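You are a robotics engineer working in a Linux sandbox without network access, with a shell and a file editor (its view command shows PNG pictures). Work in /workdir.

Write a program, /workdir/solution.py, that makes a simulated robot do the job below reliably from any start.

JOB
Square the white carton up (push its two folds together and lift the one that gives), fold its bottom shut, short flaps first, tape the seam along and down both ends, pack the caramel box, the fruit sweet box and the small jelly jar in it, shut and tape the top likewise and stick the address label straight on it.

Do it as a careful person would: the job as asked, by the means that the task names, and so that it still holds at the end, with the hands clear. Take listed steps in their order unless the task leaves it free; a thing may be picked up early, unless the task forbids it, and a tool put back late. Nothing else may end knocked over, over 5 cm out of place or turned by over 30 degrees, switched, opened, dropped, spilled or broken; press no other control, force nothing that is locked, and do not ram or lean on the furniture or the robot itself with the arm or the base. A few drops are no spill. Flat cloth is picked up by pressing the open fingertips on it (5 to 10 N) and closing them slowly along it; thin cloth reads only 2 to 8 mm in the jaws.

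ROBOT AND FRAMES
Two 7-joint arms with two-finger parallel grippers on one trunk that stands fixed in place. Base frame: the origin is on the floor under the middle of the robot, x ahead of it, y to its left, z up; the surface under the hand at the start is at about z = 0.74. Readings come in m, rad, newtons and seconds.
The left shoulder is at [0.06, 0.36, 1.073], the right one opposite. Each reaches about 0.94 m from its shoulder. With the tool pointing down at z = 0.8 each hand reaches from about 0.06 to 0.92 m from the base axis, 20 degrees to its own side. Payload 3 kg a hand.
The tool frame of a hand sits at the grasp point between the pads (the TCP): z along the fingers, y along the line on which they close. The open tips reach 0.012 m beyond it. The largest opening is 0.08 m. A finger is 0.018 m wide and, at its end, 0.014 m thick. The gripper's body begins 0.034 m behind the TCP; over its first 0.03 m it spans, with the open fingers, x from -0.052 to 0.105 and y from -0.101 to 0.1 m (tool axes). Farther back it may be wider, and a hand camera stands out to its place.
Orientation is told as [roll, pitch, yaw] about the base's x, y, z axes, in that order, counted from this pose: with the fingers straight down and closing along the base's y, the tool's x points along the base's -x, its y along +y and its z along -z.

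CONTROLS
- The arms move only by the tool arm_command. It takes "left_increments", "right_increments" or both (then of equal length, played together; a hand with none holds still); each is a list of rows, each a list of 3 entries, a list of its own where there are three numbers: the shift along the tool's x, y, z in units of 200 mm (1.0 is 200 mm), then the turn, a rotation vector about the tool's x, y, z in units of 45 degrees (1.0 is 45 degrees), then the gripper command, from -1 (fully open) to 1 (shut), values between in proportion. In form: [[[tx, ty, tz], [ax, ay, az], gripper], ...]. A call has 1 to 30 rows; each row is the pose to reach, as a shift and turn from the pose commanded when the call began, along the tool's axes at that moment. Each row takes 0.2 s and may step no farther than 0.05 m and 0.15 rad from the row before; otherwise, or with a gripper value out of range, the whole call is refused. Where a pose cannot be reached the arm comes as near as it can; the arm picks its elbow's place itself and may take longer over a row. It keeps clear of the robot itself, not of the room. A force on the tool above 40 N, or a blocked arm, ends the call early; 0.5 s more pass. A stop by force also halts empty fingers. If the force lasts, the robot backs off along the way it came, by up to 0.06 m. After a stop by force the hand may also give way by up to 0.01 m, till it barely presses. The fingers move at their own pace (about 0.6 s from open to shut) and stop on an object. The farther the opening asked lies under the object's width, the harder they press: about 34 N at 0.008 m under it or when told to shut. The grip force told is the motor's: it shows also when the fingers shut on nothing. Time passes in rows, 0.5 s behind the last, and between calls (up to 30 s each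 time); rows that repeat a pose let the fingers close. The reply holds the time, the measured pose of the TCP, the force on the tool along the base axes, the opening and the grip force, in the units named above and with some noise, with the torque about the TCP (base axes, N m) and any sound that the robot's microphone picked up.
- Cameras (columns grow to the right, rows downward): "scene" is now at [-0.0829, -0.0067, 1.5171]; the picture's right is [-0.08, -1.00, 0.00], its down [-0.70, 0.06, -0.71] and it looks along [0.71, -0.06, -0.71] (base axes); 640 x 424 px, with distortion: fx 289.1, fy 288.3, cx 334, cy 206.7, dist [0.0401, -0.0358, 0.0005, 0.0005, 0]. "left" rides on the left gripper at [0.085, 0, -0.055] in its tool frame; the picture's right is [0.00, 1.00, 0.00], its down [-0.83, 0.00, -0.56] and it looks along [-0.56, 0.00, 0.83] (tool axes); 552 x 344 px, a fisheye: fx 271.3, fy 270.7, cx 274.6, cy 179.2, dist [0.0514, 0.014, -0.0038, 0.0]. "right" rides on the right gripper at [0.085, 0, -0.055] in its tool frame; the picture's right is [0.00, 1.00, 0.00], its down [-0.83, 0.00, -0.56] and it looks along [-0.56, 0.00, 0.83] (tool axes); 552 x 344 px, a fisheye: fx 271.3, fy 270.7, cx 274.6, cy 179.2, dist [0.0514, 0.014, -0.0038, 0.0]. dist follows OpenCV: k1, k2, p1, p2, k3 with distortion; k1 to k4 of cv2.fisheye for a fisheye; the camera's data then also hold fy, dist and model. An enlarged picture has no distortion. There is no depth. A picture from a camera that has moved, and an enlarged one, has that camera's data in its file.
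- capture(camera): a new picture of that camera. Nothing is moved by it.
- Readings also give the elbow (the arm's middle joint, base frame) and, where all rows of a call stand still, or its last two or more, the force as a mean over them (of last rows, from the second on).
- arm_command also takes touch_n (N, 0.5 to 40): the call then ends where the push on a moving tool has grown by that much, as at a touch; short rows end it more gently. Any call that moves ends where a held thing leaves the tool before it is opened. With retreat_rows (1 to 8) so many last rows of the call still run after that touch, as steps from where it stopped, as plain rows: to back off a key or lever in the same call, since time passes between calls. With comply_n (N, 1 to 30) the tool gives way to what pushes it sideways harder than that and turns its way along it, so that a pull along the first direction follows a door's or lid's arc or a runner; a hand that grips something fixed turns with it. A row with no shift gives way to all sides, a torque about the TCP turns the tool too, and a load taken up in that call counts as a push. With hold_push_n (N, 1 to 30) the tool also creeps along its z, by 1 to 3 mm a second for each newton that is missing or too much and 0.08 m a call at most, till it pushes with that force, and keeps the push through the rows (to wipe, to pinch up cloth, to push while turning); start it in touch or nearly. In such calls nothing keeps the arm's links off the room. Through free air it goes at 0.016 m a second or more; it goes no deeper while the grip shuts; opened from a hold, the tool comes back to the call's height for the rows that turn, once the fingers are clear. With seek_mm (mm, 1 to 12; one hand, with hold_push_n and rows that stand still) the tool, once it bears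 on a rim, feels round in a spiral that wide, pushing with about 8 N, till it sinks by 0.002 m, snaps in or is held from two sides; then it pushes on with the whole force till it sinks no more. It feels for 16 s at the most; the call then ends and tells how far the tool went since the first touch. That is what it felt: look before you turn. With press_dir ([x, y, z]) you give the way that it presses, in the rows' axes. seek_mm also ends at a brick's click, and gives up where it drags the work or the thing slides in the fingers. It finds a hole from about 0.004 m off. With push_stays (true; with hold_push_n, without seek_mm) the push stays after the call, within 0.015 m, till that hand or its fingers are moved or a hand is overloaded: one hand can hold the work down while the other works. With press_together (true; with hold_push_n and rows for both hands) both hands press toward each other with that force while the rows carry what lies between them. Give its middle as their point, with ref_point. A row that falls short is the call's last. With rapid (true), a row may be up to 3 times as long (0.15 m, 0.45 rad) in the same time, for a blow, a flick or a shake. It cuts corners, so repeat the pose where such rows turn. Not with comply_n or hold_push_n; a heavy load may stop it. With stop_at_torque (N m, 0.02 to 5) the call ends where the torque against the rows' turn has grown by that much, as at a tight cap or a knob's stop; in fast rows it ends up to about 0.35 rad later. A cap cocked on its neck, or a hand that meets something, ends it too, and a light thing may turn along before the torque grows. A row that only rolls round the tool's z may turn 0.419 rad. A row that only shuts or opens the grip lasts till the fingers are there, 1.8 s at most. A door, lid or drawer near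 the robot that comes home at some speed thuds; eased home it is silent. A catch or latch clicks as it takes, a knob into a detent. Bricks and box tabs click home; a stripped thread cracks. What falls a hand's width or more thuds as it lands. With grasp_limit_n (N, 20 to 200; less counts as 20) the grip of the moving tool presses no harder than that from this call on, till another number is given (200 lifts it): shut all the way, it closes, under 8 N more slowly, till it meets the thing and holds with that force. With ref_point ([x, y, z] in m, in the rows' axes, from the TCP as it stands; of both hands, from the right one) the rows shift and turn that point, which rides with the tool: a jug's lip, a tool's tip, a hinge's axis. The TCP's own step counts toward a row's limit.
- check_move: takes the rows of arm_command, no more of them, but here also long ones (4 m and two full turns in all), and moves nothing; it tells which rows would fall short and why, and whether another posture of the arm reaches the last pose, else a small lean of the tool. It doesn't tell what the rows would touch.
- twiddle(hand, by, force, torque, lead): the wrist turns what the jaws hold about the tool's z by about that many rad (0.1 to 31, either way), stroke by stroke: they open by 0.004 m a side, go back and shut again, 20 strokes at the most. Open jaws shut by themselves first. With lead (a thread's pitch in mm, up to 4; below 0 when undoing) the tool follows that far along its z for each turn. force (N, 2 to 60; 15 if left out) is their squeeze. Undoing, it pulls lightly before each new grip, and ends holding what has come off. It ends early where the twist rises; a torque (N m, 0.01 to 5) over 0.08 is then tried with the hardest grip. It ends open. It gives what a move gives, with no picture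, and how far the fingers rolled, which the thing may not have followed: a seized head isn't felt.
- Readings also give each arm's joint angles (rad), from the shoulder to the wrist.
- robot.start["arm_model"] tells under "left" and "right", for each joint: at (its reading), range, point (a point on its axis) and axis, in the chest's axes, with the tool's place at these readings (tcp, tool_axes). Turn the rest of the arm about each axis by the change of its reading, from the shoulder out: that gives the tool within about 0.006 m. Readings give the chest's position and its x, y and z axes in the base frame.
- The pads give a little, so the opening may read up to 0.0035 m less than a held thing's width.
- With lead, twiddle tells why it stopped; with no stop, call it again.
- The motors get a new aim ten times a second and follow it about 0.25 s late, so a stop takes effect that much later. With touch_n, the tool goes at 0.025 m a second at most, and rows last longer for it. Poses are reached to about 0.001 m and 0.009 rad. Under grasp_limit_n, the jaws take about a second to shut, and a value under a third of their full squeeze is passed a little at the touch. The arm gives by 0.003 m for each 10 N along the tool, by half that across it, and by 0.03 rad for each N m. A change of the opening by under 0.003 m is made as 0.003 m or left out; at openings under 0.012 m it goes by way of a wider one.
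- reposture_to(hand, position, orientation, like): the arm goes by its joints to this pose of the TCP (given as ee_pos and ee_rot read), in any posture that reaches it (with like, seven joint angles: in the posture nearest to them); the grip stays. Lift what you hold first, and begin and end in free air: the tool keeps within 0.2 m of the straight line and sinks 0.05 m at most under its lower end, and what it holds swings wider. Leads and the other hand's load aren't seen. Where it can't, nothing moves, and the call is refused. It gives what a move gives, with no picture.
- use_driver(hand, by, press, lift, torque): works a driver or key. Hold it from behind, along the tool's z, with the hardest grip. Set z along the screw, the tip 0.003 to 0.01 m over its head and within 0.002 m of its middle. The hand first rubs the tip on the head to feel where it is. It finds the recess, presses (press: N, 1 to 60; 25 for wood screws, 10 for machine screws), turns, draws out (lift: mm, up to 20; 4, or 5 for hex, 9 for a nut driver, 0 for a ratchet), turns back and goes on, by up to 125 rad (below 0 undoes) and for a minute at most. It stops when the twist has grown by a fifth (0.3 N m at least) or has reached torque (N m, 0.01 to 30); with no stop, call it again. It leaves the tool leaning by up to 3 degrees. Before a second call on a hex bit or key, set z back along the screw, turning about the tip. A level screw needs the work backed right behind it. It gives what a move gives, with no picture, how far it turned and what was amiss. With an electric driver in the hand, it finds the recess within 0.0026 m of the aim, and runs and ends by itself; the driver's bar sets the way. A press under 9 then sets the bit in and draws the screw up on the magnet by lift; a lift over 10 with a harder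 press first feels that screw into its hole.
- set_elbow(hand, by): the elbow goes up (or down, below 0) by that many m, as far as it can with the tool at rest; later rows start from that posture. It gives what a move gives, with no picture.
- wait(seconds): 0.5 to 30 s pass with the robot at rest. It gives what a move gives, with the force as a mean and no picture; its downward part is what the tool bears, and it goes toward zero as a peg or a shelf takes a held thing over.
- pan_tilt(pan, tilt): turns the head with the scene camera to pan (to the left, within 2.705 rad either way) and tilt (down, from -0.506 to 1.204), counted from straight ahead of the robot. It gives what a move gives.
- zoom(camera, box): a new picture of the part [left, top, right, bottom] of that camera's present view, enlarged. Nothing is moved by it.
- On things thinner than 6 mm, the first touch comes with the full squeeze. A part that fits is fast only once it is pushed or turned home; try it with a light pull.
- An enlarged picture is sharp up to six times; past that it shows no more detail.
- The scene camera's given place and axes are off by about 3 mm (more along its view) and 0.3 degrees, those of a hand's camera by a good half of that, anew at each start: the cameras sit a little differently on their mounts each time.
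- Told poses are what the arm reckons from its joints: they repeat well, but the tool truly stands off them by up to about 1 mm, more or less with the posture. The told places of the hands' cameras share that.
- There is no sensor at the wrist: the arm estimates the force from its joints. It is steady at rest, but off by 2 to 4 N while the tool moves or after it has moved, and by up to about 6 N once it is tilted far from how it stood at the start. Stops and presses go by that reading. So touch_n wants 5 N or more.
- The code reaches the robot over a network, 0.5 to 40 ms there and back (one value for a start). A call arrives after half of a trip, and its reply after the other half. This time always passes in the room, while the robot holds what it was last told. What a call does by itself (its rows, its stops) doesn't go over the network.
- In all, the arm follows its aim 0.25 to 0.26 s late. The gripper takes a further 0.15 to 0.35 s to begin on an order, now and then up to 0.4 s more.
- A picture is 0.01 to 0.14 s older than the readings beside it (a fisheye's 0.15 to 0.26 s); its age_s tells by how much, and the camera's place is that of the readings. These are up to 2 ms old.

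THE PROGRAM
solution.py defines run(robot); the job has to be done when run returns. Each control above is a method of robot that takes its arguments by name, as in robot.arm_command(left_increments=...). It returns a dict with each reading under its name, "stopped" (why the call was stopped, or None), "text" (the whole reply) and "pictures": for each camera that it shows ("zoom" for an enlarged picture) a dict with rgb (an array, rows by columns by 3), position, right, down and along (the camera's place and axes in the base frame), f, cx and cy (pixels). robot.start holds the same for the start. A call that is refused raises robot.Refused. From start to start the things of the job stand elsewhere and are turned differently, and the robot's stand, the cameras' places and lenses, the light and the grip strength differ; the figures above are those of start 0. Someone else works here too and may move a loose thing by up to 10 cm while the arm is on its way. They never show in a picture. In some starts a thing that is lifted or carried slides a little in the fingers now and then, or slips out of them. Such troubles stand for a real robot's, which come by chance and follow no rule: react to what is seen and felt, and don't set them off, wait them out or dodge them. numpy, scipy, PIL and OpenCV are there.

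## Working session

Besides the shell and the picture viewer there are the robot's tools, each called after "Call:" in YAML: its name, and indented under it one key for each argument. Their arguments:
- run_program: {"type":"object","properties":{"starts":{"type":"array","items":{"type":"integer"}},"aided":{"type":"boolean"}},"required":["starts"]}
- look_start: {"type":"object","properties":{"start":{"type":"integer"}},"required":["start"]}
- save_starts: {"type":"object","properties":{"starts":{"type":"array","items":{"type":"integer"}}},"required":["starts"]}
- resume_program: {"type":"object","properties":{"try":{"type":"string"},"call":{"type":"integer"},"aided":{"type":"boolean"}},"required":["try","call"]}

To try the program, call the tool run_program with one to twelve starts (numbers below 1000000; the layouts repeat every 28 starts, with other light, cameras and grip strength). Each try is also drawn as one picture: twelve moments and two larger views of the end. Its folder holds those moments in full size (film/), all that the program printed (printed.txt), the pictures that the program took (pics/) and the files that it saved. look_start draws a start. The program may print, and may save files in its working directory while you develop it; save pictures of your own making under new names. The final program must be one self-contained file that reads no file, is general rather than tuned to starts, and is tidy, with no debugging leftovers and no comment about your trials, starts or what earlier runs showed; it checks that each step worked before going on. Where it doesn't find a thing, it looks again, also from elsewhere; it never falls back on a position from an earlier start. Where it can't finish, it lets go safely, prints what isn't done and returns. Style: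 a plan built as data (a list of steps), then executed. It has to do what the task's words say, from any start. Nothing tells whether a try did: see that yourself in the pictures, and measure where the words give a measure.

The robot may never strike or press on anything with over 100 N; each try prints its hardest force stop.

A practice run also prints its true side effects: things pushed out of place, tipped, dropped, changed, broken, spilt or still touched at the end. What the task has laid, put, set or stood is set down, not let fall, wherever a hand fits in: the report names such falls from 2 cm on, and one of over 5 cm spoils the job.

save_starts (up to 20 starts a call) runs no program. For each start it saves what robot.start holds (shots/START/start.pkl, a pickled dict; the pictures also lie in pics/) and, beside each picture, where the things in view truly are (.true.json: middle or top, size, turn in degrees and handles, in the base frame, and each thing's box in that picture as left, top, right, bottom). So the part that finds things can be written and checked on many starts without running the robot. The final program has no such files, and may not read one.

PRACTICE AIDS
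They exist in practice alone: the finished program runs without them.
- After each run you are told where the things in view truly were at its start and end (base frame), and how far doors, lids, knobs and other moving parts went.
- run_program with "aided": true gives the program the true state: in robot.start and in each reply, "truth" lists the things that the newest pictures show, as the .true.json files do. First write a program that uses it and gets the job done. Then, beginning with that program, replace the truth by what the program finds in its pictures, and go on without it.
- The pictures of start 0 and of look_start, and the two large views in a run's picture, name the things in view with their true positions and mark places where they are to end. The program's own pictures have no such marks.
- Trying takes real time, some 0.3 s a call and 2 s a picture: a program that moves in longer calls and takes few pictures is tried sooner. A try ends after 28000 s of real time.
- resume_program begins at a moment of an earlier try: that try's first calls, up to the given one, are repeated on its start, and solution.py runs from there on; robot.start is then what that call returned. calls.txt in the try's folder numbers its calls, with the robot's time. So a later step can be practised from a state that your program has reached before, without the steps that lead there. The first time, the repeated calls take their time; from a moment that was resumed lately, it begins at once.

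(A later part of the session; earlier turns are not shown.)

```bash
cd /workdir && cat src/f_job.py
```

```text
# ---------------------------------------------------------------- finding and handling things

BOTTOM_UP, UPRIGHT = 2 * HIGH + FLAP + CARD / 2, 2 * HIGH + CARD    # heights of the carton

# What can be carried: its width in the jaws, the grip that it bears, the turn after which it looks the same, balls that cover it.
Load = namedtuple('Load', 'width force period balls')
LOADS = {name: Load(width - 0.002, 20, 30 if name == JAR else 180,
                    [(x, 0, height / 2 + 0.008, width / 2 + 0.006) for x in np.linspace(-1, 1, 3) * (length - width) / 2])
         for name, (length, width, height) in GOODS.items()}
LOADS['tape gun'] = Load(0.022, 200, 360, GUN_BALLS)


def carried(balls, grip):
    return [(*grip.inverse().at(*ball[:3]), ball[3]) for ball in balls]


class Job:
    """What is known of the things on the table, and the ways of finding and handling them."""

    def __init__(self, robot):
        self.rig = Rig(robot)
        self.places = {}
        self.looks = {name: [thing] for name, thing in THINGS.items()}
        self.carton = None
        self.held = {}
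        self.layout = None
        self.bench = None
        self.pinch = None
        self.tries = 0

    def note(self, name, place):
        self.places[name] = vec(*place)
        self.rig.room[name] = placed(self.looks[name][0].blocks, laid(*place))

    def note_tube(self, x, y, yaw, angle):
        self.places['tube'] = vec(x, y, yaw, angle)
        self.rig.room['carton'] = placed([block((-0.135, 0.13 + 2 * WIDE * max(0, cos(angle))), (-0.14, 0.14), (0, 0.18))], laid(x, y, yaw))

    def note_carton(self, **changes):
        self.carton = self.carton.changed(**changes)
        self.rig.room['carton'] = self.carton.blocks()

    def find(self, name, views, area):
        """Looks for a thing within an area of these views; tells whether it is there."""
        under = ('table', 'flat carton') if name in GOODS else ('table',)
        others = [box for n in (*THINGS, 'carton') if n not in (name, *under) for box in self.rig.room.get(n, [])]
        found = [(*match(view, thing, outline, area, others), thing)
                 for view in views for thing in self.looks[name] for outline in thing.outlines]
        score, place, share, thing = max(found, key=lambda entry: entry[0] + 0.5 * entry[2])
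        self.log('find', name, place, score, share)
        if min(score, share) < thing.sure:
            return False
        self.looks[name].sort(key=lambda look: look is not thing)
        self.note(name, place)
        return True

    def log(self, *words):
        pass

    def search(self, *names, closely=False):
        """Looks for things all over the table: with the head, and then or instead closely with the hands."""
        rig = self.rig
        rig.park(*HANDS)
        whole = rig.view('scene')
        if 'table' not in self.places and not self.find('table', [whole], Box((0.88, 0, 0), np.eye(3), (0.2, 0.4, 0))):
            raise Failed('the table is not to be seen')
        table = laid(*self.places['table'])
        for name in names:
            rig.room.pop(name, None)

        def vantages():
            if not closely:
                yield [whole] + [rig.view('scene', [table.at(*p) for p in oblong(0.33, 0.45, 0, -0.07, y)]) for y in (0.25, -0.25)]
            for y in (0.45, 0.15, -0.15, -0.45):
                yield self.look_at(table.at(-0.15, y, 0), [HANDS[y < 0]])

        for views in vantages():
            names = [name for name in names if not self.find(name, views, Box(
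                table.at(0.1 if name == 'leaflet' else -0.1, 0, 0), table.R, (0.16 if name == 'leaflet' else 0.28, 0.68, 0)))]
            if not names:
                return
        raise Failed('the %s is not to be seen' % names[0])

    def find_fallen(self, name):
        """Looks for a thing that has fallen, and sees from close by which way up it lies."""
        self.looks[name] = [THINGS[name], *FALLEN.get(name, [])]
        for closely in (False, True):
            self.search(name, closely=closely)
            if all(self.find(name, self.look_at(laid(*self.places[name]).p, HANDS), around(self.places[name], 0.22)) for _ in range(2)):
                break
        del self.looks[name][1:]

    def look_at(self, target, hands):
        """Views of the target from above, by those of the hands that get there, or else by the head."""
        rig, cameras = self.rig, []
        for hand in sorted(hands, key=lambda hand: norm(rig.pose(hand).p - target)):
            outs = [turn(Z, -SIDE[hand] * a) @ X for a in (140, 110, 170, 80)]
            with suppress(Unreachable):
                rig.approach(hand, [[Pose(target + out * 0.139 + Z * 0.277, axes(-Z, out), 0.08)] for out in outs], dislike=0.15)
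                cameras.append(hand)
        return [rig.view(camera) for camera in sorted(cameras) or ['scene']]

    def reach_for(self, hand, name, paths, dislike=0.0):
        """Takes the hand to a thing and looks at it from there, till it lies as expected; gives the path that was chosen."""
        for tried in range(4):
            expected = self.places[name]
            index = self.rig.approach(hand, paths(laid(*expected)), [name], dislike)
            if not self.find(name, [self.rig.view(hand)], around(expected, 0.13)):
                self.search(name, closely=tried % 2)
                continue
            swing = wrap(self.places[name][2] - expected[2], 180) * (name != JAR)
            self.note(name, (*self.places[name][:2], expected[2] + swing))
            if norm(self.places[name][:2] - expected[:2]) < 0.025 and abs(swing) < 8:
                return index, paths(laid(*self.places[name]))[index]
        raise Failed('the %s does not stay where it is' % name)

    def measure(self, views, place, doubt):
        """The share of the carton's outline that the views show near this place, its place in them, and its skew."""
        values, share = fit(views, self.carton.panels, [*place, 0, 0, 0, 0, 0], vec(doubt, doubt, 400 * doubt, 4, 4, 4, 4, 4), 0.008 + 0.8 * doubt)
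        self.log('sight' if doubt > 0.01 else 'confirm', values, share)
        return share * (abs(values[3]) < 8), values[:3], values[3]

    def sight(self, hands=HANDS):
        """Measures where the standing carton is, and pushes it back if it has left the place chosen for it."""
        rig = self.rig
        for tried in range(5):
            views = self.look_at(self.carton.at(0, 0, -0.03), hands)
            share, place, skew = found = self.measure(views, self.carton.place, 0.02)
            if share < 0.75:
                share, place, skew = max(found, self.measure(views, hunt(views[0], self.carton.panels, place), 0.02), key=itemgetter(0))
            if share < 0.52:
                rig.park(*HANDS)
                self.note_carton(place=hunt(rig.view('scene'), self.carton.panels, self.carton.place))
                continue
            self.note_carton(place=place, skew=skew)
            if norm((place - self.bench) / (1, 1, 250)) < 0.025 / (1 + self.tries) + 0.005 * tried or not self.push_carton():
                return views
        raise Failed('the carton does not stand as it should')

    def push_carton(self):
        """Pushes the standing carton toward its place, away from the table's edge first; tells whether a hand could do so."""
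        rig, pushed = self.rig, False
        u, w, _ = laid(*self.bench).R.T
        ahead = [(along * ((laid(*self.bench).p - self.carton.pose.p) @ along), along, axis) for along, axis in ((u, X), (w, Y))]
        for shift, along, axis in sorted(ahead, key=lambda option: -option[0][0]):
            goal = vec(*(self.carton.pose.p + shift)[:2], self.bench[2])
            if norm((goal - self.carton.place) / (1, 1, 250)) > 0.006:
                paths = push_paths(self.carton, goal, -np.sign(shift @ along) * axis)
                with suppress(Failed):
                    hand, index = rig.approach_either(paths, ['carton', 'pushed'])
                    *push, away = paths[index]
                    rig.move(hand, *push, step=0.005, touch_n=12)
                    self.log('pushed', hand, shift)
                    rig.move(hand, rig.pose(hand) + (away.p - push[-1].p))
                    self.note_carton(place=goal)
                    pushed = True
        return pushed

    def confirm(self, views):
        """Makes sure from these views that the carton still stands where it was measured, and gives its place in them."""
        share, place, _ = self.measure(views, self.carton.place, 0.005)
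        if share < 0.43 - 0.05 * self.tries or norm(place[:2] - self.carton.place[:2]) > 0.015 + 0.003 * self.tries:
            raise Failed('the carton has moved')
        return place

    def close_in(self, paths):
        """Takes both hands to the carton; gives the path that each of them is to follow."""
        self.sight()
        chosen = self.rig.approach_both(paths(self.carton), ['carton'])
        self.confirm([self.rig.view(camera) for camera in (*HANDS, 'scene')])
        return chosen

    def lower(self, hand, goal, beyond=0.0, force=8):
        """Lowers the hand to the goal or till it touches; tells how far above the goal it ended."""
        rig = self.rig
        if rig.pose(hand).p[2] < goal.p[2] + 0.024 or not rig.move(hand, goal + Z * 0.02, step=0.005, touch_n=12):
            rig.move(hand, goal - Z * beyond, step=0.0013, touch_n=force)
        return rig.pose(hand).p[2] - goal.p[2]

    def rise(self, hand, by):
        self.rig.move(hand, self.rig.pose(hand) + Z * by)

    def drag(self, hand, path, force):
        """Presses the fingertips on a thing and slides it over the table; it turns only while it slides, so the way may have loops."""
        rig, (_, start, end, away) = self.rig, path
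        loops = max(0, round((abs(heading(end.R @ start.R[0])) - 100 * norm(end.p - start.p)) / 4))
        poses = [start, *between([start, end], 0.006, 0.009 if loops else 0.03)]
        rig.move(hand, start + Z * 0.015)
        self.lower(hand, start, 0.012, 6)
        rig.press(hand, [rig.pose(hand)] * 4, -Z, force)
        rig.press(hand, [pose + 0.008 * (turn(Z, a) @ X - X) for pose, a in zip(poses, np.linspace(0, 360 * loops, len(poses)))], -Z, force)
        rig.move(hand, away)

    def slide(self, hand, name, goal, point, force):
        """Drags a thing by this point of it till it lies at the goal."""
        for tried in range(3 * self.tries, 3 * self.tries + 5):
            _, path = self.reach_for(hand, name, lambda pose: drag_paths(pose, laid(*goal), point), 0.02)
            if norm(path[2].p - path[1].p) < 0.008 + 0.002 * tried and abs(wrap(self.places[name][2] - goal[2])) < 3 + tried:
                return
            self.drag(hand, path, force)
            self.note(name, goal)
        raise Failed('the %s does not slide along' % name)

    def grasp(self, hand, name, over, grip, up, force):
        """Comes down on a thing, shuts the jaws and lifts it; tells whether it came along."""
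        rig, width = self.rig, LOADS[name].width
        rig.move(hand, over)
        if not rig.move(hand, between([over, grip], 0.011)[-6], step=0.005, touch_n=12) and self.lower(hand, grip) < 0.004:
            rig.jaws(hand, 0, grasp_limit_n=force)
            self.log('grasp', rig.width(hand))
            if abs(rig.width(hand) - width) < 0.007:
                lost = rig.move(hand, grip.jaws(0) + Z * 0.01, up.jaws(0), step=0.01)
                if not lost and abs(rig.width(hand) - width) < 0.007:
                    del rig.room[name]
                    return True
        rig.jaws(hand, grip.opening)
        rig.move(hand, up.jaws(grip.opening))
        return False

    def take(self, hand, name, grips, dislike=0.0, skews=(0,)):
        """Picks a thing up with one of these grips; jaws that come down askew turn it as they shut."""
        choices = [(grip, grip.turned(turn(Z, spin + skew), 0).jaws(0.08 if skew else grip.opening))
                   for skew in skews for grip in grips for spin in range(0, 360, LOADS[name].period)]
        for _ in range(4):
            index, (over, grip) = self.reach_for(hand, name, lambda pose: [[above(pose @ g), pose @ g] for _, g in choices], dislike)
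            if self.grasp(hand, name, over, grip, over, LOADS[name].force):
                return self.hold(hand, name, choices[index][0])
        raise Failed('the %s cannot be gripped' % name)

    def hold(self, hand, name, grip):
        self.held[hand] = name, grip
        self.rig.load[hand] = carried(LOADS[name].balls, grip)

    def has_lost(self, hand):
        return abs(self.rig.width(hand) - LOADS[self.held[hand][0]].width) > 0.01

    def check_hold(self, hand):
        name, _ = self.held[hand]
        if self.has_lost(hand):
            self.let_go(hand, 0.08)
            self.find_fallen(name)
            raise Failed('the %s has slipped out of the hand' % name)

    def back_off(self):
        """Lifts the hands clear of whatever they are near, takes them aside, and looks for what they have lost."""
        rig = self.rig
        hands = sorted(HANDS, key=lambda hand: -rig.pose(hand).p[2])
        for hand, _ in product(hands, range(6)):
            with suppress(Failed):
                if rig.clearance(hand, rig.joints(hand)[None], ['arm'])[0] < 0.02:
                    rig.move(hand, rig.pose(hand) + Z * 0.05, step=0.005, touch_n=15)
        for hand in hands * 2:
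            with suppress(Failed):
                rig.park(hand)
        for hand in list(self.held):
            with suppress(Failed):
                self.check_hold(hand)

    def give_up(self):
        """Sets down what the hands hold, each thing where it was taken from."""
        for hand, (name, _) in list(self.held.items()):
            with suppress(Failed):
                self.put(hand, [self.places[name] + Z * spin for spin in range(0, 360, 90)])
        self.back_off()

    def let_go(self, hand, opening):
        self.rig.jaws(hand, opening)
        self.rig.load[hand] = []
        del self.held[hand]

    def put(self, hand, places, dislike=0.02, droop=0.0):
        """Sets what the hand holds, which may hang lower by so much, down at one of these places on the table."""
        name, grip = self.held[hand]
        paths = [[above(goal) + Z * droop, goal + Z * 0.012] for place in places for goal in [laid(*place) @ grip.jaws(0)]]
        index = self.rig.approach(hand, paths, dislike=dislike)
        over, near = paths[index]
        self.check_hold(hand)
        self.rig.move(hand, near + Z * 0.003, step=0.005, touch_n=15)
        if self.has_lost(hand) or self.lower(hand, near - Z * 0.012, 0.001) > 0.04 + droop:
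            self.rig.move(hand, over)
            raise Failed('the %s has not come down on the table as it should' % name)
        self.let_go(hand, grip.opening)
        self.note(name, places[index])
        self.rig.move(hand, over.jaws(grip.opening))


def around(place, reach):
    return Box((*place[:2], 0), np.eye(3), (reach, reach, 0))


def above(grip):
    """Where a hand waits before it goes to this grip."""
    return grip + unit(Z - grip.R[:, 2]) * 0.1
```

```bash
cd /workdir && head -c 19000 src/g_steps.py
```

```text
# ---------------------------------------------------------------- the steps

SETTING_TIME = 20    # seconds for which a crease is held so that it springs back less
FIRM = 14    # the downward push, in N, that keeps the lying carton from sliding while it is bent
FARTHER = vec(0.012, 0.012, 0)    # a small step away from the right shoulder

# Where the flat carton is clear of the gun, where it is opened and where it then stands;
# where the gun lay, where it can be gripped, where it waits and whether that is elsewhere; balls that fill the room for the work.
Layout = namedtuple('Layout', 'clear flat bench home berth parking aside needed')


def footprint(place, x, y):
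    """Points just over the table that fill these ranges."""
    return plane(placed([block(x, y, (0.01, 0.01))], laid(*place))[0], 0.02).reshape(-1, 3)


def survey(job):
    job.search(*list(THINGS)[1:])


def gun_blocks(place):
    return placed(THINGS['tape gun'].blocks, laid(*place))


def gun_fits(rig, place, margin=0.014, play=0.015):
    """Whether the gun can lie at this place with so much play, and with a margin for the hand round its handle."""
    pose, grip = laid(*place), laid(*place) @ GUN_GRIP
    balls = np.vstack([[(*GUN_GRIP.at(*ball[:3]), ball[3] + margin) for ball in HAND_BALLS], GUN_BALLS + vec(0, 0, 0, play)])
    return ((rig.gaps(pose.all(balls), ['table', 'tape gun']) > balls[:, 3]).all()
            and (distance(rig.room['table'], pose.all(GUN_BALLS) - Z * 0.2) < -0.04).all()
            and bool(rig.imagine(['tape gun'], carried(GUN_BALLS, GUN_GRIP)).ways('right', [[above(grip), grip, grip + 0.01 * X]], ['arm', 'table'])))


def gun_gap(rig, place, side):
    """How far the gun, which lies upright (1) or overturned (-1), is from other things and from the table's edge."""
    balls = laid(*place).all(GUN_BALLS * vec(1, side, 1, 1))
    return min(rig.gaps(balls, ['table', 'tape gun', 'leaflet']).min(), -distance(rig.room['table'], balls - Z * 0.2).max())


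def gun_hoists(rig, place, side):
    """Whether the gun can be lifted from this place by the end of its handle."""
    roomy = ([*path, path[-1] + 0.02 * X] for path in hoist_paths(laid(*place), side)
             if rig.hand_gap('right', between(path), ['table', 'tape gun']) > 0.02)
    return gun_gap(rig, place, side) > 0.025 and bool(rig.ways('right', roomy, ['tape gun'], 1))


def gun_landings(rig, place, camera):
    return [path for path in landing_paths(laid(*place), camera) if rig.imagine().hand_gap('right', path, ['table', 'tape gun']) > 0.015]


def gun_lands(rig, place):
    """Whether the gun can be laid down at this place when it hangs by the end of its handle."""
    return gun_fits(rig, place, 0.03, 0.03) and all(
        rig.ways('right', gun_landings(rig, place, camera), ['arm', 'table', 'tape gun'], 1) for camera in (1, -1))


def places_round(near, reach, yaws=(0,)):
    """Places round this one, the nearest first."""
    shifts = np.union1d(steps(-reach, reach, 0.02).round(2), steps(-0.1, 0.1, 0.01).round(2))
    return [near + shift for shift in sorted(product(shifts, shifts, yaws), key=lambda shift: norm(shift / vec(1, 1, 150)))]


def gun_berth(places, suits):
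    for place in filter(suits, places):
        return place
    raise Unreachable('there is no room to grip the tape gun')


def swept(rig, **ways):
    """The balls that the arms sweep low over the table along these ways."""
    balls = np.vstack([np.c_[middles.reshape(-1, 3), np.tile(radii, len(middles))]
                       for hand, way in ways.items() for middles, radii in [rig.balls(hand, way.track, way.opening)]])
    return balls[balls[:, 2] - balls[:, 3] < TABLE + 0.08]


def rehearse(rig, place):
    """How awkward the work is with the carton at this place, and the room that the arms need before it is packed."""
    gun, stages = carried(GUN_BALLS, GUN_GRIP), []
    for height in (BOTTOM_UP, UPRIGHT):
        bare, half, shut = (Carton(place, height, *flaps) for flaps in ((0, 0), (90, 0), (90, 90)))
        legs = tape_legs(shut, GUN_GRIP)
        if height == BOTTOM_UP:
            stages += [(shut, [], flip_paths(shut))]
        else:
            stages += [(bare, [], {'left': [packing_path(bare, name, BERTHS[name].grip)], 'right': [[rest('right')]]}) for name in GOODS]
        stages += [(shut, gun, {'left': [path[1:] for path in steady_paths(shut)], 'right': [sum(legs, [])]}),
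                   (shut, gun, {'left': [straddle_path(shut)], 'right': [sum(legs[:3], [])]}),
                   (half, [], long_flap_paths(half)), (bare, [], short_flap_paths(bare))]
    cost, needed = 0, []
    for carton, load, paths in stages:
        trial = rig.imagine(['tape gun'] if load else [], load, carton=carton.blocks())
        pairs = trial.pairs(paths, ['carton'])
        if not pairs:
            return np.inf, None
        cost += pairs[0].cost
        if carton.height == BOTTOM_UP:
            needed.append(swept(trial, left=pairs[0].left, right=pairs[0].right))
    return cost, np.vstack(needed)


def cheapest(options):
    return min(options, key=itemgetter(0), default=(np.inf, None, None))


def choose_bench(rig, table, berth):
    """The best of the likely places for the standing carton: how awkward it is, the room that it needs, and the place."""
    benches = [vec(*table.at(depth - 0.373, y, 0)[:2], yaw)
               for depth, y, yaw in product((0.105, 0.125, 0.145), steps(-0.4, 0.4, 0.025), (-49, -53, -57, -61))]
    benches.sort(key=lambda place: norm((place - (0.57, 0.35 * place[0] - 0.165, -56)) / (0.08, 0.06, 8)))
    free = (place for place in benches if place[1] < min(0.12, 0.8 * place[0] - 0.37)
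            and rig.gaps(footprint(place, (-0.13, 0.13), (-0.09, 0.09)), ['table']).min() > 0.04
            and ('tape gun' not in rig.room or gun_fits(rig.imagine(carton=Carton(place - 0.015 * Y, BOTTOM_UP).blocks()), berth)))
    rated, found = ((*rehearse(rig, place), place) for place in islice(free, 40)), []
    for option in (option for option in rated if option[0] < np.inf):
        found.append(option)
        if cheapest(found)[0] < 9.4 + 0.4 * len(found):
            break
    return cheapest(found)


def flat_area(place):
    return footprint(place, FOLDS, (-0.14, 0.14))


def flat_places(rig, table, lying):
    """Places to which the flat carton can be slid from where it lies, the nearest first."""
    places = [vec(*table.at(depth - 0.373, y, 0)[:2], lying[2] + swing)
              for depth, y, swing in product(steps(0.105, 0.245, 0.02), steps(-0.1, 0.36, 0.015), (0, -10, -20))]
    least = min(0.012, rig.gaps(flat_area(lying), ['table']).min()) - 0.004
    for place in sorted([lying, *places], key=lambda place: norm((place - lying) / (1, 1, 100))):
        if all(rig.gaps(flat_area(passed), ['table']).min() > least for passed in np.linspace(place, lying, 10)):
            yield place


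def choose_flat(rig, table, lying, bench):
    """The best of the near places for opening the carton: how awkward it is, the room that it needs, and the place."""
    def rated():
        free = (place for place in flat_places(rig, table, lying)
                if rig.hand_gap('right', opening_paths(laid(*place))['right'][0], ['table']) > 0.025)
        for place in islice(free, 0, None, 2):
            for pair in rig.pairs(opening_paths(laid(*place)))[:1]:
                for cost, hand, way in stand_up_ways(rig, laid(*place), 90, bench)[:1]:
                    stretched = not rig.ways('right', opening_paths(laid(*(place + FARTHER)))['right'], ['arm'])
                    yield (pair.cost + cost + 8 * norm((place - lying) / (1, 1, 100)) + stretched,
                           np.vstack([swept(rig, left=pair.left), swept(rig, **{hand: way})]), place)

    return cheapest(islice(rated(), 6))


def lay_out(job, aside):
    """The places for the work, with the gun left near its own place or set aside, and how awkward they are."""
    table, lying, home = laid(*job.places['table']), job.places['flat carton'], job.places['tape gun']
    rig = job.rig.imagine([*GOODS, 'flat carton', 'tape gun'])

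    def with_gun(place):
        return rig.imagine(**{'tape gun': gun_blocks(place)})

    clear, berth = lying, gun_berth(places_round(home, 0.1), partial(gun_fits, rig))
    cost, needed, bench = choose_bench(rig if aside else with_gun(berth), table, berth)
    if bench is None:
        return np.inf, None
    parking = berth
    if aside:
        work = (placed([block((-0.2, 0.28), (-0.11, 0.11), (0, 0.3))], laid(*bench))
                + placed([block((-0.3, 0.3), (-0.05, 0.5), (0, 0.02))], laid(*home)))
        parking = gun_berth(places_round(berth + (0.04, -0.38, 0), 0.3, (0, 40, -40)), partial(gun_fits, rig.imagine(work=work)))
        clear = next((place for place in flat_places(with_gun(home), table, lying)
                      if distance(gun_blocks(berth), flat_area(place)).min() > 0.025), lying)
    further, more, flat = choose_flat(with_gun(parking if aside else home), table, clear, bench)
    job.log('benches', round(cost, 1), round(further, 1))
    if flat is None:
        return np.inf, None
    points = np.vstack([*map(flat_area, (lying, (lying + flat) / 2, clear, flat)), footprint(bench, (-0.24, 0.2), (-0.12, 0.12))])
    return cost + further + 2 * aside, Layout(clear, flat, bench, home, berth, parking, aside,
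                                              np.vstack([needed, more, np.insert(points, 3, 0, axis=1)]))


def plan_places(job):
    options = [lay_out(job, False)]
    if options[0][0] > 16:
        with suppress(Unreachable):
            options.append(lay_out(job, True))
    job.layout = cheapest(options)[1]
    if job.layout is None:
        raise Failed('there is no place where both arms can work on the carton')
    job.log('places', job.layoutlog())


def stand_up_ways(rig, flat, angle, bench):
    """The best way of each hand that can stand the carton up, the better one first."""
    return sorted((way.cost, hand, way) for hand in HANDS
                  for way in rig.ways(hand, stand_up_paths(flat, angle, bench, hand), ['arm', 'carton'], 0.1)[:1])


def lies_free(job, name, place, margin):
    """Whether one of the goods at this place is so far from the room needed for the work."""
    needed = job.layout.needed
    return (distance(placed(goods_blocks(name), laid(*place)), needed[:, :3]) > needed[:, 3] + margin).all()


def shift_goods(job, name, suits):
    """Moves one of the goods to a free spot that suits: if possible one from which it can be packed."""
    rig, table, (length, width, _) = job.rig, laid(*job.places['table']), GOODS[name] / 2

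    def remoteness(spot):
        beyond = norm(spot[:2] - (SHOULDER * FLIP['left'])[:2]) - (0.84 if name == JAR else 0.755)
        return (beyond > 0) * (1 + 10 * beyond + abs(spot[2]) / 45) + norm((spot - table.at(0 if name == JAR else -0.4, 0.8, 0))[:2])

    spots = [vec(*table.at(x, y, 0)[:2], heading(table.R[:, 0]) + yaw)
             for x, y, yaw in product(steps(-0.31, 0.1, 0.025), steps(0.1, 0.64, 0.025), (0, 45, -45, 90))]
    spots = list(islice((spot for spot in sorted(spots, key=remoteness) if suits(spot)
                         and rig.gaps(footprint(spot, (-length, length), (-width, width)), ['table', name]).min() > 0.05), 0, 60, 5))
    job.log('spots', name, len(spots), spots[:1])
    if not spots:
        raise Failed('there is no room to set the %s aside' % name)
    if 'left' not in job.held:
        slants = product((-22, 22, 45), [0]) if name == JAR else product((0, 22, -22, 45), (0, 12, -12))
        grips = [goods_grip(name, pitch, roll, offset, play)
                 for pitch, roll in sorted(slants, key=lambda s: abs(s[0]) + 4 * abs(s[1])) for play in (0.02, 0.01)
                 for offset in ((0,) if name == JAR else (0, 0.025, -0.025))]
        job.take('left', name, grips, 0.02, (0,) if name == JAR else (0, 28, -28))
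    job.put('left', [spot + (0, 0, spin) for spot in spots for spin in range(0, 360, LOADS[name].period)])


def packable(rig, name, place):
    """Whether one of the goods can be taken from this place with the grip that it is packed with."""
    grips = [laid(*(place + Z * spin)) @ BERTHS[name].grip for spin in range(0, 360, LOADS[name].period)]
    return bool(rig.ways('left', [[above(grip), grip, grip + 0.01 * X] for grip in grips], ['arm', name], 1))


def clear_goods(job):
    """Sets aside the goods that lie in the way or could not be packed from where they lie."""
    for name in (JAR, CARAMEL, FRUIT):
        later = job.rig.imagine(['flat carton'], carton=Carton(job.layout.bench, UPRIGHT).blocks())
        if not (name in later.room and lies_free(job, name, job.places[name], 0.02) and packable(later, name, job.places[name])):
            shift_goods(job, name, lambda spot: lies_free(job, name, spot, 0.03))


def slide_carton(job, goal=None):
    if 'tube' not in job.places:
        job.rig.park('right')
        job.slide('left', 'flat carton', job.layout.flat if goal is None else goal, (0.085, 0, 0.012), 7)


def overbend(job, hand, hand_at):
    """Bends the lying carton on from square, lets the creases set, and eases it back.

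    The hand runs ahead of the wall's arc, so that it drags the carton a little and cannot slide off its edge.
    """
    rig, angles = job.rig, steps(90, 134, 1.2)
    shift = rig.pose(hand).p - hand_at(90).p + 0.025 * unit(hand_at(91).p - hand_at(89).p)
    path = [hand_at(a) + shift for a in angles]
    job.log('alone')
    rig.move(hand, path[0], step=0.004)
    job.log('ahead')
    for _ in range(4):
        if angles[rig.progress(hand, path)] < 130:
            rig.play({hand: path[rig.progress(hand, path) + 1:]}, touch_n=12)
            job.log('bent', angles[rig.progress(hand, path)], (rig.pose(hand).p - path[rig.progress(hand, path)].p)[2])
    rig.robot.wait(seconds=SETTING_TIME)
    angle = angles[rig.progress(hand, path)]
    rig.play({hand: rig.fitted(hand, [hand_at(a) + shift + Z * 0.0002 * (angle - a) for a in steps(angle, 82, 1.2)], Z)})
    job.log('eased')
    job.rise(hand, 0.03)


def raise_fold(job, flat, angle):
    """Pushes the folds together and lifts the right one, from this angle of the short walls to far past square."""
    rig, u = job.rig, flat.R[:, 0]
    rig.move_both({hand: paths[0][1] + Z * 0.002 for hand, paths in opening_paths(flat, angle).items()}, 0.005, touch_n=12)
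    job.lower('left', backstop(flat, angle), 0.004, 6)
    rig.move('right', lifted_fold(flat, angle) + u * 0.012, step=0.004, touch_n=12)
    rig.move('right', lifted_fold(flat, angle) - u * 0.025, step=0.002, touch_n=8)
    flat = flat + u * ((rig.pose('left').at(-TIP_HALF, 0, TIP) - flat.p) @ u + LONG)

    def arc(first, last, size):
        return [lifted_fold(flat, max(a, angle)) for a in steps(first, last, size)]

    def check(at, least, most):
        job.log('arc', at, (rig.pose('right').p - lifted_fold(flat, max(at, angle)).p) @ flat.R)
        if not least < (lifted_fold(flat, max(at, angle)).p - rig.pose('right').p) @ u < most:
            raise Failed('the fold does not rise')

    for first, last in ((1, FLAT), (FLAT, 4), (4, 7), (7, 18)):
        if last >= angle:
            rig.press('right', arc(first, last, (last - first) / 8), -u, 19 + 3 * job.tries)
            check(last, -0.004, 0.025)
    rig.play({'right': [pose - u * 0.003 for pose in arc(19, 45, 1.6)]}, touch_n=12)
    check(45, -0.015, 0.015)
    job.note_tube(*place_of(flat), 90)
    left = rig.pose('left')
    rig.move('left', left.turned(backstop(flat, 90).R @ left.R.T, left.at(TIP_HALF, 0, TIP)) + Z * 0.001)
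    rig.play({'right': arc(46, 78, 1.6)})
    rig.press('right', arc(78, 87, 0.5), -Z, FIRM)
    job.log('arc', 87, (rig.pose('right').p - lifted_fold(flat, 87).p) @ flat.R)
    left = rig.pose('left')
    rig.move('left', left - u * 0.032 + Z * 0.01, step=0.005)
    rig.move('left', left - u * 0.07 + Z * 0.1, left - u * 0.2 + Z * 0.15)
    overbend(job, 'right', lambda a: lifted_fold(flat, a))


def open_carton(job):
    if 'tube' in job.places:
        return
    rig = job.rig
    try:
        rig.approach_both(opening_paths(laid(*job.places['flat carton'])), ['flat carton'])
    except Unreachable:
        job.layout = job.layout._replace(flat=job.layout.flat - FARTHER)
        raise
    place, share = fit([rig.view(hand) for hand in HANDS], lambda *at: FLAT_OUTLINE.moved(laid(*at)),
                       job.places['flat carton'], vec(0.01, 0.01, 2), 0.016)
    job.log('find', 'flat carton', place, 0, share)
    if share < 0.3:
        raise Failed('the flat carton is no longer where it was')
    del rig.room['flat carton']
    job.note_tube(*place, 45)
    raise_fold(job, laid(*place), FLAT)


def sight_tube(job):
    """Measures where the opened carton lies and how far it is open."""
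    rig, guess = job.rig, job.places['tube'][:3]
    views = job.look_at(laid(*guess).at(0, 0, 0.12), HANDS)

    def best(guesses):
        return max((fit(views, lying_tube, values, vec(0.02, 0.02, 8, 10), 0.03) for values in guesses), key=itemgetter(1))

    values, share = best([*guess, angle] for angle in (90, 75))
    if share < 0.6:
        values, share = best([values, *([*hunt(views[0], lying_tube, [*guess, angle]), angle] for angle in (90, 70, 50, 30, 15, 4))])
    job.log('tube', values, share)
    if share < 0.4:
        raise Failed('the carton is not to be seen')
    job.note_tube(*values)
    return laid(*values[:3]), values[3]


def push_back(job, flat, by):
    """Pushes the half open carton to the right by its left fold."""
    rig, u = job.rig, flat.R[:, 0]
    start = backstop(flat, FLAT).jaws(0.08) + Z * 0.002
    path = [start + Z * 0.1, start, start + u * by, start + u * (by - 0.02) + Z * 0.1]
    rig.park('right')
    rig.approach('left', [[pose + Z * 0.004 for pose in path]], ['carton', 'pushed'])
    rig.move('left', *path, step=0.005, touch_n=12)
    job.note_tube(*place_of(flat + u * by), job.places['tube'][3])


def bend_from_above(job, flat, angle):
    """Bends the nearly square carton on with one hand on its upper wall."""
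    rig, turns = job.rig, (0, 180, -30, 150, 30, 210)
    hand, index = rig.approach_either([[on_tube(flat, angle, toward) + Z * 0.03, *(on_tube(flat, a, toward) for a in steps(angle, 140, 10))]
                                       for toward in turns], ['carton'], 0.05)
    job.lower(hand, on_tube(flat, angle, turns[index]), 0.002, 5)
    rig.press(hand, [on_tube(flat, max(a, angle), turns[index]) for a in steps(angle - 12, 90, 1)], -Z, FIRM)
    overbend(job, hand, lambda a: on_tube(flat, a, turns[index]))


def square_carton(job):
    for least in (87, 86, 85, 83, 80):
        flat, angle = sight_tube(job)
        astray = (laid(*job.layout.flat).p - flat.p) @ flat.R[:, 0]
        if angle > least - 3 * job.tries:
            return
        if angle < 4:
            del job.places['tube'], job.rig.room['carton']
            job.note('flat carton', place_of(flat))
            raise Failed('the carton is still flat')
      
```

```bash
cd /workdir && tail -c +19001 src/g_steps.py; cat src/h_plan.py
```

```text
  if angle > 78:
            bend_from_above(job, flat, angle)
        elif astray > 0.03:
            push_back(job, flat, astray + 0.01)
        else:
            job.rig.approach_both(opening_paths(flat, angle), ['carton'])
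            raise_fold(job, flat, angle)
    raise Failed('the carton does not stay square')


def stand_carton_up(job):
    rig = job.rig
    flat, angle = laid(*job.places['tube'][:3]), job.places['tube'][3]
    ways = stand_up_ways(rig, flat, angle, job.layout.bench)
    if not ways:
        raise Failed('no arm can stand the carton up')
    hand = ways[0][1]
    paths = stand_up_paths(flat, angle, job.layout.bench, hand)
    rig.park(other(hand))
    before, pinch, *carry, down = paths[rig.approach(hand, paths, ['carton'], 0.1)]
    rig.move(hand, pinch, step=0.01)
    rig.jaws(hand, 0, grasp_limit_n=20)
    job.log('pinch', hand, rig.width(hand))
    if not 0.001 < rig.width(hand) < 0.008:
        rig.jaws(hand, pinch.opening)
        rig.move(hand, before)
        raise Failed('the flap is not in the fingers')
    if rig.move(hand, *carry, step=0.012) or rig.width(hand) < 0.001:
        rig.jaws(hand, pinch.opening)
        raise Failed('the carton has slipped out of the hand')
    job.log('carried', rig.width(hand))
    job.lower(hand, down, 0.006, 5)
    job.log('down')
    rig.jaws(hand, 0.03)
    job.rise(hand, 0.06)
    job.bench, job.carton = job.layout.bench, Carton(job.layout.bench, BOTTOM_UP)
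    job.note_carton()


def fold_short_flaps(job):
    rig = job.rig
    paths, carton = job.close_in(short_flap_paths), job.carton
    if not rig.play({hand: between(path[:-2], 0.006) for hand, path in paths.items()}, touch_n=18):
        rig.play({hand: between(path[-3:], 0.001) for hand, path in paths.items()}, touch_n=8)
    angle = 5 * min(rig.progress(hand, path) for hand, path in paths.items()) - 5
    job.log('folded', angle)
    rig.robot.wait(seconds=SETTING_TIME)
    rig.retrace(paths, 26)
    with suppress(Failed):
        rig.move_both({hand: rig.pose(hand) + carton.u * SIDE[hand] * 0.07 * (angle > 90) + Z * 0.02 for hand in HANDS})
    job.note_carton(short=min(92, 0.6 * angle))
    if angle < 138:
        raise Failed('the short flaps catch on something')


def fold_long_flaps(job):
    rig = job.rig
    paths, carton = job.close_in(long_flap_paths), job.carton
    rig.play({hand: between(path, 0.006) for hand, path in paths.items()}, touch_n=18)
    angle = 5 * min(rig.progress(hand, path) for hand, path in paths.items()) - 5
    job.log('folded', angle)
    rig.retrace(paths, 14)
    if angle < 60:
        raise Failed('the long flaps catch on the short ones')
    rig.move_both({hand: rig.pose(hand) - carton.w * SIDE[hand] * 0.03 + Z * 0.04 for hand in HANDS})
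    job.note_carton(long=45)


def slide_gun(job, goal):
    job.rig.park('left')
    if norm((goal - job.places['tape gun'])[:2]) > 0.012:
        job.slide('right', 'tape gun', goal, GUN_HUB, 10)


def free_gun(job, side, suits):
    """Slides the gun, which lies this side up, to the nearest place that suits."""
    rig, lying = job.rig, job.places['tape gun']
    least = min(0.025, gun_gap(rig, lying, side) - 0.005)
    slide_gun(job, gun_berth((place for place in places_round(lying, 0.3, (0, 30, -30, 60, -60, 90, -90))
                              if all(gun_gap(rig, passed, side) > least for passed in np.linspace(place, lying, 8))), suits))


def hoist_gun(job, side):
    """Takes the gun, which has fallen this side up, to where it can be gripped."""
    rig = job.rig
    goal = gun_berth(places_round(vec(0.65, -0.3, 0), 0.32, (0, 20, 40, -40, 80)), partial(gun_lands, rig))
    free_gun(job, side, partial(gun_hoists, rig, side=side))
    paths = hoist_paths(laid(*job.places['tape gun']), side)
    index = rig.approach('right', paths, ['tape gun'], 0.05)
    if job.grasp('right', 'tape gun', *paths[index], 20):
        job.hold('right', 'tape gun', laid(*job.places['tape gun']).inverse() @ paths[index][1])
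        rig.load['right'] = [(0, 0, z, 0.08) for z in (0.13, 0.23)]
        paths = gun_landings(rig, goal, HOISTS[index][0] * side)
        *landing, down = paths[rig.approach('right', paths, ['table', 'label', 'carton'], 0.5)]
        job.check_hold('right')
        job.log('hanging')
        rig.move('right', *landing, step=0.005, touch_n=15)
        job.lower('right', down, 0.002)
        job.log('landed')
        job.let_go('right', 0.05)
        job.rise('right', 0.1)
    job.find_fallen('tape gun')


def take_gun(job):
    if 'right' in job.held:
        return
    rig, more = job.rig, 0.007 * job.tries
    for tried in range(5):
        rig.park('left')
        if job.looks['tape gun'][0] is OVERTURNED_GUN:
            hoist_gun(job, -1)
            continue
        with suppress(Unreachable):
            if not gun_fits(rig, job.places['tape gun'], 0.007 + more, 2 * more):
                free_gun(job, 1, partial(gun_fits, rig, margin=0.014 + more, play=0.007 + 2 * more))
            return job.take('right', 'tape gun', [GUN_GRIP])
        if tried % 2:
            hoist_gun(job, 1)
    raise Failed('the tape gun does not lie so that it can be taken')


def lay_gun(job, near, droop=0.0):
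    """Sets the gun down as near this place as it fits."""
    job.rig.park('left')
    places = filter(partial(gun_fits, job.rig, play=0.014 + 0.02 * job.tries), places_round(near, 0.3, (0, -20, 20)))
    job.put('right', list(islice(places, 0, 21, 5)), 5, droop)


def park_gun(job):
    if job.layout.aside:
        slide_carton(job, job.layout.clear)
        take_gun(job)
        lay_gun(job, job.layout.parking)


def hold_down(job, path, force=25):
    rig = job.rig
    rig.move('left', path[-1] + Z * 0.004, step=0.004, touch_n=force)
    rig.press('left', [rig.pose('left')] * 5, -Z, force, push_stays=True)


def bear(job, aimed, pose, way, face):
    """Presses the roller this way on a face that should pass through the point; tells how much deeper the face lies."""
    rig, depth, shut = job.rig, 0, job.rig.width('right')
    for _ in range(6):
        goal = pose + way * depth
        rig.play({'right': between([aimed, goal], 0.003) + [goal]}, aimed)
        roller = (rig.pose('right') @ job.held['right'][1].inverse()).at(*GUN_ROLLER)
        found = (roller - face) @ way + ROLLER
        found -= max(0, rig.width('right') - shut) * norm(np.cross(roller - rig.pose('right').p, way)) / PAD
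        job.log('bear', found, job.gunlog())
        if found < depth + 0.002:
            return goal, found
        aimed, depth = goal, found
    raise Failed('the roller does not find the carton')


def roll(job, aimed, leg, shift):
    path = between([aimed, *(pose + shift for pose in leg)], 0.005)
    if job.rig.play({'right': path}, aimed, touch_n=20):
        raise Failed('the tape gun is caught')
    return path[-1]


def change_hold(job, ahead):
    """Moves the left hand from the seam to where the right arm does not meet it on the path ahead."""
    rig, paths = job.rig, steady_paths(job.carton)
    job.rise('left', 0.05)
    theirs = rig.balls('right', follow('right', between([rig.pose('right'), *ahead]), rig.joints('right')[None])[0][0, ::2])
    rated = [(way.cost + crowding(apart(*theirs, *rig.balls('left', way.track[-1:], way.opening))), way)
             for way in rig.ways('left', paths, ['carton'])]
    for cost, way in sorted(rated, key=itemgetter(0))[:24:2]:
        if cost < np.inf and rig.travel('left', way):
            rig.jaws('left', way.opening)
            job.log('steady', way.index, round(cost, 1), apart(*theirs, *rig.balls('left', follow('left', paths[way.index], rig.joints('left')[None])[0][0, -1:])).min())
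            return hold_down(job, paths[way.index])
    raise Failed('the left hand finds no hold')


def check_gun(job):
    """Sees by its reel how far the gun has slid in the fingers, and sets it down if that is too far to work with."""
    rig = job.rig
    job.check_hold('right')
    view, gun = rig.view('right'), rig.pose('right') @ GUN_GRIP.inverse()
    (slid, _, lifted), share = max((fit([view], lambda *by: Outline(GUN_REEL).moved(gun + gun.R @ by), X * guess, vec(0.01, 0.003, 0.01))
                                    for guess in steps(-0.008, 0.04, 0.008)), key=itemgetter(1))
    job.log('in hand', slid, lifted, share)
    job.hold('right', 'tape gun', GUN_GRIP - X * (slid if share > 0.6 else 0.05))
    if share < 0.6 or slid > 0.012 or abs(lifted) > 0.005 + 0.002 * job.tries:
        lay_gun(job, job.layout.parking, 0.12)
        raise Failed('the tape gun has slid in the fingers')


def poise_gun(job, tilt):
    """Takes the gun to where the tape begins; gives the last tilt, this one or a greater, that the arms have room for."""
    rig, carton = job.rig, job.carton
    rig.park('left')
    shut = rig.imagine([], rig.load['right'], carton=carton.changed(long=90).blocks())
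    holds = [path[1:] for path in steady_paths(carton)]
    options = [(last, shut.pairs({'left': holds, 'right': [sum(tape_legs(carton, GUN_GRIP, last), [])]}, ['carton'])) for last in steps(tilt, 34, 8)]
    _, last, pairs = cheapest((pairs[0].cost + 0.15 * last, last, pairs) for last, pairs in options if pairs)
    if not pairs or not any(rig.travel('right', way) for way in {pair.right.cost: pair.right for pair in pairs}.values()):
        raise Failed('the arms find no way to tape the carton')
    job.log('poised', round(last), round(pairs[0].cost, 1))
    return last


def tape_seam(job):
    rig = job.rig
    job.sight(['left'])
    carton, u, weak = job.carton, job.carton.u, ramp(rig.reading['right_grasp_force'], 34, 22)
    last = poise_gun(job, 26 - 14 * weak)
    rig.approach('left', [straddle_path(carton)], ['carton'])
    job.confirm([rig.view('left'), rig.view('scene')])
    check_gun(job)
    legs = tape_legs(carton, job.held['right'][1], last, 0.002 + 0.007 * weak + 0.002 * job.tries)
    hold_down(job, straddle_path(carton))
    job.note_carton(long=90)
    job.log('held', job.gunlog())
    if rig.move('right', *legs[0], step=0.005, touch_n=12) and rig.progress('right', legs[0]) < 2:
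        raise Failed('the tape gun meets something beside the carton')
    aimed, along = bear(job, rig.pose('right'), legs[1][0], -u, carton.at(LONG + CARD, 0, 0))
    shift = -u * along
    aimed = roll(job, aimed, legs[1], shift)
    aimed, down = bear(job, aimed, legs[2][0] + shift, -Z, carton.at(0, 0, 0))
    shift = shift - Z * down
    roll(job, aimed, legs[2], shift)
    change_hold(job, sum(legs[3:], []))
    aimed = roll(job, rig.pose('right'), legs[3], shift)
    aimed, along = bear(job, aimed, legs[4][0] + shift, u, carton.at(-LONG - CARD, 0, 0) + shift)
    roll(job, aimed, legs[4], shift + u * along)
    rig.move('right', *legs[5], step=0.004)
    job.rise('left', 0.05)


def put_gun(job):
    if 'right' in job.held:
        lay_gun(job, job.layout.parking)


def shift_parcel(job):
    """Pushes the taped carton to the left if it stands where the gun belongs."""
    left = laid(*job.places['table']).R[:, 1]
    by = next((by for by in steps(0, 0.3, 0.02)
               if gun_fits(job.rig.imagine(carton=job.carton.changed(place=job.carton.place + left * by).blocks()), job.layout.berth)), 0)
    if by:
        job.log('benches', 'parcel', round(by, 2))
        job.bench = job.carton.place + left * (by + 0.04)
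        job.sight()


def fetch_gun(job):
    if norm((job.places['tape gun'] - job.layout.berth) / (1, 1, 250)) > 0.06 or job.looks['tape gun'][0] is OVERTURNED_GUN:
        take_gun(job)
        lay_gun(job, job.layout.berth)


def return_gun(job):
    slide_gun(job, job.layout.home)


def taped(view, carton, line):
    """Whether brown tape shows at each of these points of the seam."""
    brown = tint(view.colours(np.array(line)[:, None] + vec(-0.055, -0.012, 0.012, 0.055)[:, None] * carton.w), 0, 2)
    return brown[:, 1:3].min(1) - brown[:, ::3].max(1) > 0.3


def check_tape(job):
    job.sight()
    rig, carton = job.rig, job.carton
    for hand in HANDS:
        out = SIDE[hand] * carton.u
        end = carton.pose.p + out * LONG
        rig.approach(hand, [[Pose(end + o * 0.12 + Z * 0.12, leaning(o, 12, o), 0.08)] for a in (0, 25, -25, 45, -45) for o in [turn(Z, a) @ out]],
                     dislike=0.1)
        line = [end - out * along for along in steps(0.01, LONG, 0.01)] + [end + out * CARD - Z * down for down in steps(0.012, 0.04, 0.007)]
        covered = taped(rig.view(hand), carton, line)
        if not covered.all():
            job.note_carton(long=90 if covered.any() else 45)
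            raise Failed('the tape does not cover the seam and both ends')


def flip_carton(job):
    if job.carton.height == UPRIGHT:
        return
    rig = job.rig
    paths, carton = job.close_in(flip_paths), job.carton
    rig.move_both({hand: paths[hand][1] + carton.u * SIDE[hand] * 0.006 for hand in HANDS}, 0.006)
    rig.move_both({hand: paths[hand][1] for hand in HANDS}, 0.001, touch_n=8)
    rig.play({hand: [rig.pose(hand)] * 10 for hand in HANDS}, hold_push_n=14, press_together=True)
    for first, last, options in ((1, -16, {}), (-17, -6, {'touch_n': 18}), (-7, -1, {'touch_n': 10})):
        job.log('flip', first)
        if rig.play({hand: rig.fitted(hand, paths[hand][first:last], carton.u) for hand in HANDS}, hold_push_n=14, press_together=True, **options):
            break
    job.log('down')
    rig.move_both({hand: paths[hand][-1] for hand in HANDS}, 0.002)
    job.log('free')
    job.note_carton(height=UPRIGHT, short=0, long=0)


def check_upright(job):
    views = job.sight()
    shut = job.carton.changed(height=BOTTOM_UP)
    if taped(views[0], shut, [shut.at(along, 0, 0) for along in steps(-0.1, 0.1, 0.02)]).mean() > 0.7:
        job.note_carton(height=BOTTOM_UP, short=90, long=90)
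        raise Failed('the carton still stands bottom up')


def pack(job, name):
    rig = job.rig
    if 'left' not in job.held:
        if not packable(rig, name, job.places[name]):
            shift_goods(job, name, lambda spot: norm((spot - job.carton.place)[:2]) > 0.3)
        job.take('left', name, [BERTHS[name].grip])
    views = job.sight(['right'])
    rig.park('right')
    rig.approach('left', [packing_path(job.carton, name, job.held['left'][1])], ['carton', 'table'])
    job.check_hold('left')
    job.note_carton(place=job.confirm(views + [rig.view('left')]))
    path = packing_path(job.carton, name, job.held['left'][1])
    rig.move('left', *path[:-1], step=0.005, touch_n=8)
    high = job.lower('left', path[-1], 0.002)
    job.log('lowered', high)
    if high > 0.005 + 0.004 * job.tries:
        rig.move('left', *path[-3::-1], step=0.008)
        raise Failed('the %s catches on something in the carton' % name)
    job.let_go('left', GOODS[name][1] + 0.012)
    now = rig.pose('left')
    rig.move('left', now - now.R[:, 2] * 0.01 + Z * 0.01, step=0.003)
    rig.move('left', now + Z * 0.04, now + Z * 0.24, step=0.01)
    job.log('out', rig.view('left') and '', job.goodslog())


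def take_label(job):
    rig = job.rig
    rig.park('left')
    styles = [style for style in PINCHES if any(way.cost < 1.5 for way in rig.ways('right', label_paths(job.carton, style), ['carton']))]
    index, (over, before, pinch, lifted, away) = job.reach_for('right', 'label', lambda label: [pinch_path(label, style) for style in styles], 0.2)
    job.pinch = styles[index]
    job.log('benches', job.pinch)
    rig.move('right', over, before)
    rig.move('right', pinch, step=0.004, touch_n=8)
    rig.move('right', rig.pose('right') + (lifted.p - pinch.p), step=0.004)
    rig.jaws('right', 0, grasp_limit_n=200)
    job.log('pinched', rig.width('right'), job.labellog())
    rig.move('right', away.jaws(0), step=0.005)
    job.log('drawn', rig.width('right'), job.labellog())
    if rig.width('right') < 0.0003 and job.find('label', [rig.view('right')], around(job.places['label'], 0.02)):
        raise Failed('the label is still on its feeder')
    rig.load['right'] = [(x, 0, z, 0.03) for x in (-0.015, 0.015) for z in (0.035, 0.08)]


def stick_label(job):
    rig = job.rig
    job.sight(['left'])
    rig.park('left')
    paths = label_paths(job.carton, job.pinch)
    index = rig.approach('right', paths, ['carton'])
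    over, *lay, away = paths[index]
    job.log('over', index, job.labellog())
    rig.move('right', over, *lay, step=0.004)
    job.log('laid')
    rig.jaws('right', 0.012)
    rig.move('right', away.jaws(0.012), step=0.003)
    rig.load['right'] = []


def press_label(job):
    rig, carton = job.rig, job.carton
    rig.park('right')
    paths = [[tip_at(carton.at(along, LABEL_ASIDE, height), axes(-Z, s * carton.u), -Z, 0.03) for along in (-0.038, 0, 0.038) for height in (0.015, 0)]
             for s in (1, -1)]
    path = paths[rig.approach('left', [[path[0] + Z * 0.1, *path] for path in paths], ['carton'])]
    for over, touch in zip(path[::2], path[1::2]):
        rig.move('left', over)
        job.lower('left', touch, 0.004)
        rig.move('left', over)
    job.rise('left', 0.1)


def check_label(job):
    """Looks for the label's edges where it lies on the tape."""
    views, top = job.sight(), job.carton.pose
    outline = Outline(edges([(-0.057, -0.022, 0), (-0.057, -0.038, 0), (0.057, -0.038, 0), (0.057, -0.022, 0)], white_edge, 0.005, False))
    (_, _, askew), share = fit(views, lambda x, y, yaw: outline.moved(top @ Pose((x, y, 0), turn(Z, yaw))),
                               (0, LABEL_ASIDE, 0), vec(0.01, 0.01, 5), 0.014)
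    job.log('label', job.stucklog(), askew, share)
    if share < 0.5 or abs(askew) > 6:
        raise Failed('the label does not lie straight on the top')


def stand_clear(job):
    job.rig.park(*HANDS)


# ---------------------------------------------------------------- the plan
# Each step: what it is, how it is done, and how many steps to go back if it fails.

Step = namedtuple('Step', 'what action back arguments', defaults=(0, ()))
PLAN = [
    Step('look the table over', survey),
    Step('choose where to work', plan_places, 1),
    Step('set the goods aside', clear_goods),
    Step('set the tape gun aside', park_gun),
    Step('slide the flat carton between the hands', slide_carton),
    Step('open the carton', open_carton, 1),
    Step('square the carton', square_carton, 2),
    Step('stand the carton bottom up', stand_carton_up, 1),
    Step('fold the short bottom flaps', fold_short_flaps),
    Step('fold the long bottom flaps', fold_long_flaps, 1),
    Step('take the tape gun', take_gun),
    Step('tape the bottom', tape_seam, 1),
    Step('put the tape gun down', put_gun),
    Step('check the bottom tape', check_tape, 3),
    Step('turn the carton upright', flip_carton),
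    Step('check that it stands upright', check_upright, 1),
    Step('pack the caramel box', pack, 0, [CARAMEL]),
    Step('pack the fruit sweet box', pack, 0, [FRUIT]),
    Step('pack the jelly jar', pack, 0, [JAR]),
    Step('fold the short top flaps', fold_short_flaps),
    Step('fold the long top flaps', fold_long_flaps, 1),
    Step('take the tape gun again', take_gun),
    Step('tape the top', tape_seam, 1),
    Step('put the tape gun down again', put_gun),
    Step('check the top tape', check_tape, 3),
    Step('take the label', take_label),
    Step('stick the label on', stick_label),
    Step('press the label down', press_label),
    Step('check the label', check_label, 3),
    Step('slide the parcel aside', shift_parcel),
    Step('fetch the tape gun', fetch_gun, 1),
    Step('slide the tape gun back', return_gun),
    Step('take the hands away', stand_clear),
]
TRIES = 4


def run(robot):
    job, at, failures = Job(robot), 0, [0] * len(PLAN)
    while at < len(PLAN):
        step, job.tries = PLAN[at], max(failures[at:])
        try:
            step.action(job, *step.arguments)
            at += 1
        except (Failed, robot.Refused) as why:
            print('Could not %s: %s.' % (step.what, why))
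            failures[at] += 1
            job.back_off()
            if failures[at] == TRIES:
                job.give_up()
                print('Not done: %s.' % '; '.join(step.what for step in PLAN[at:]))
                return
            at -= step.back
```

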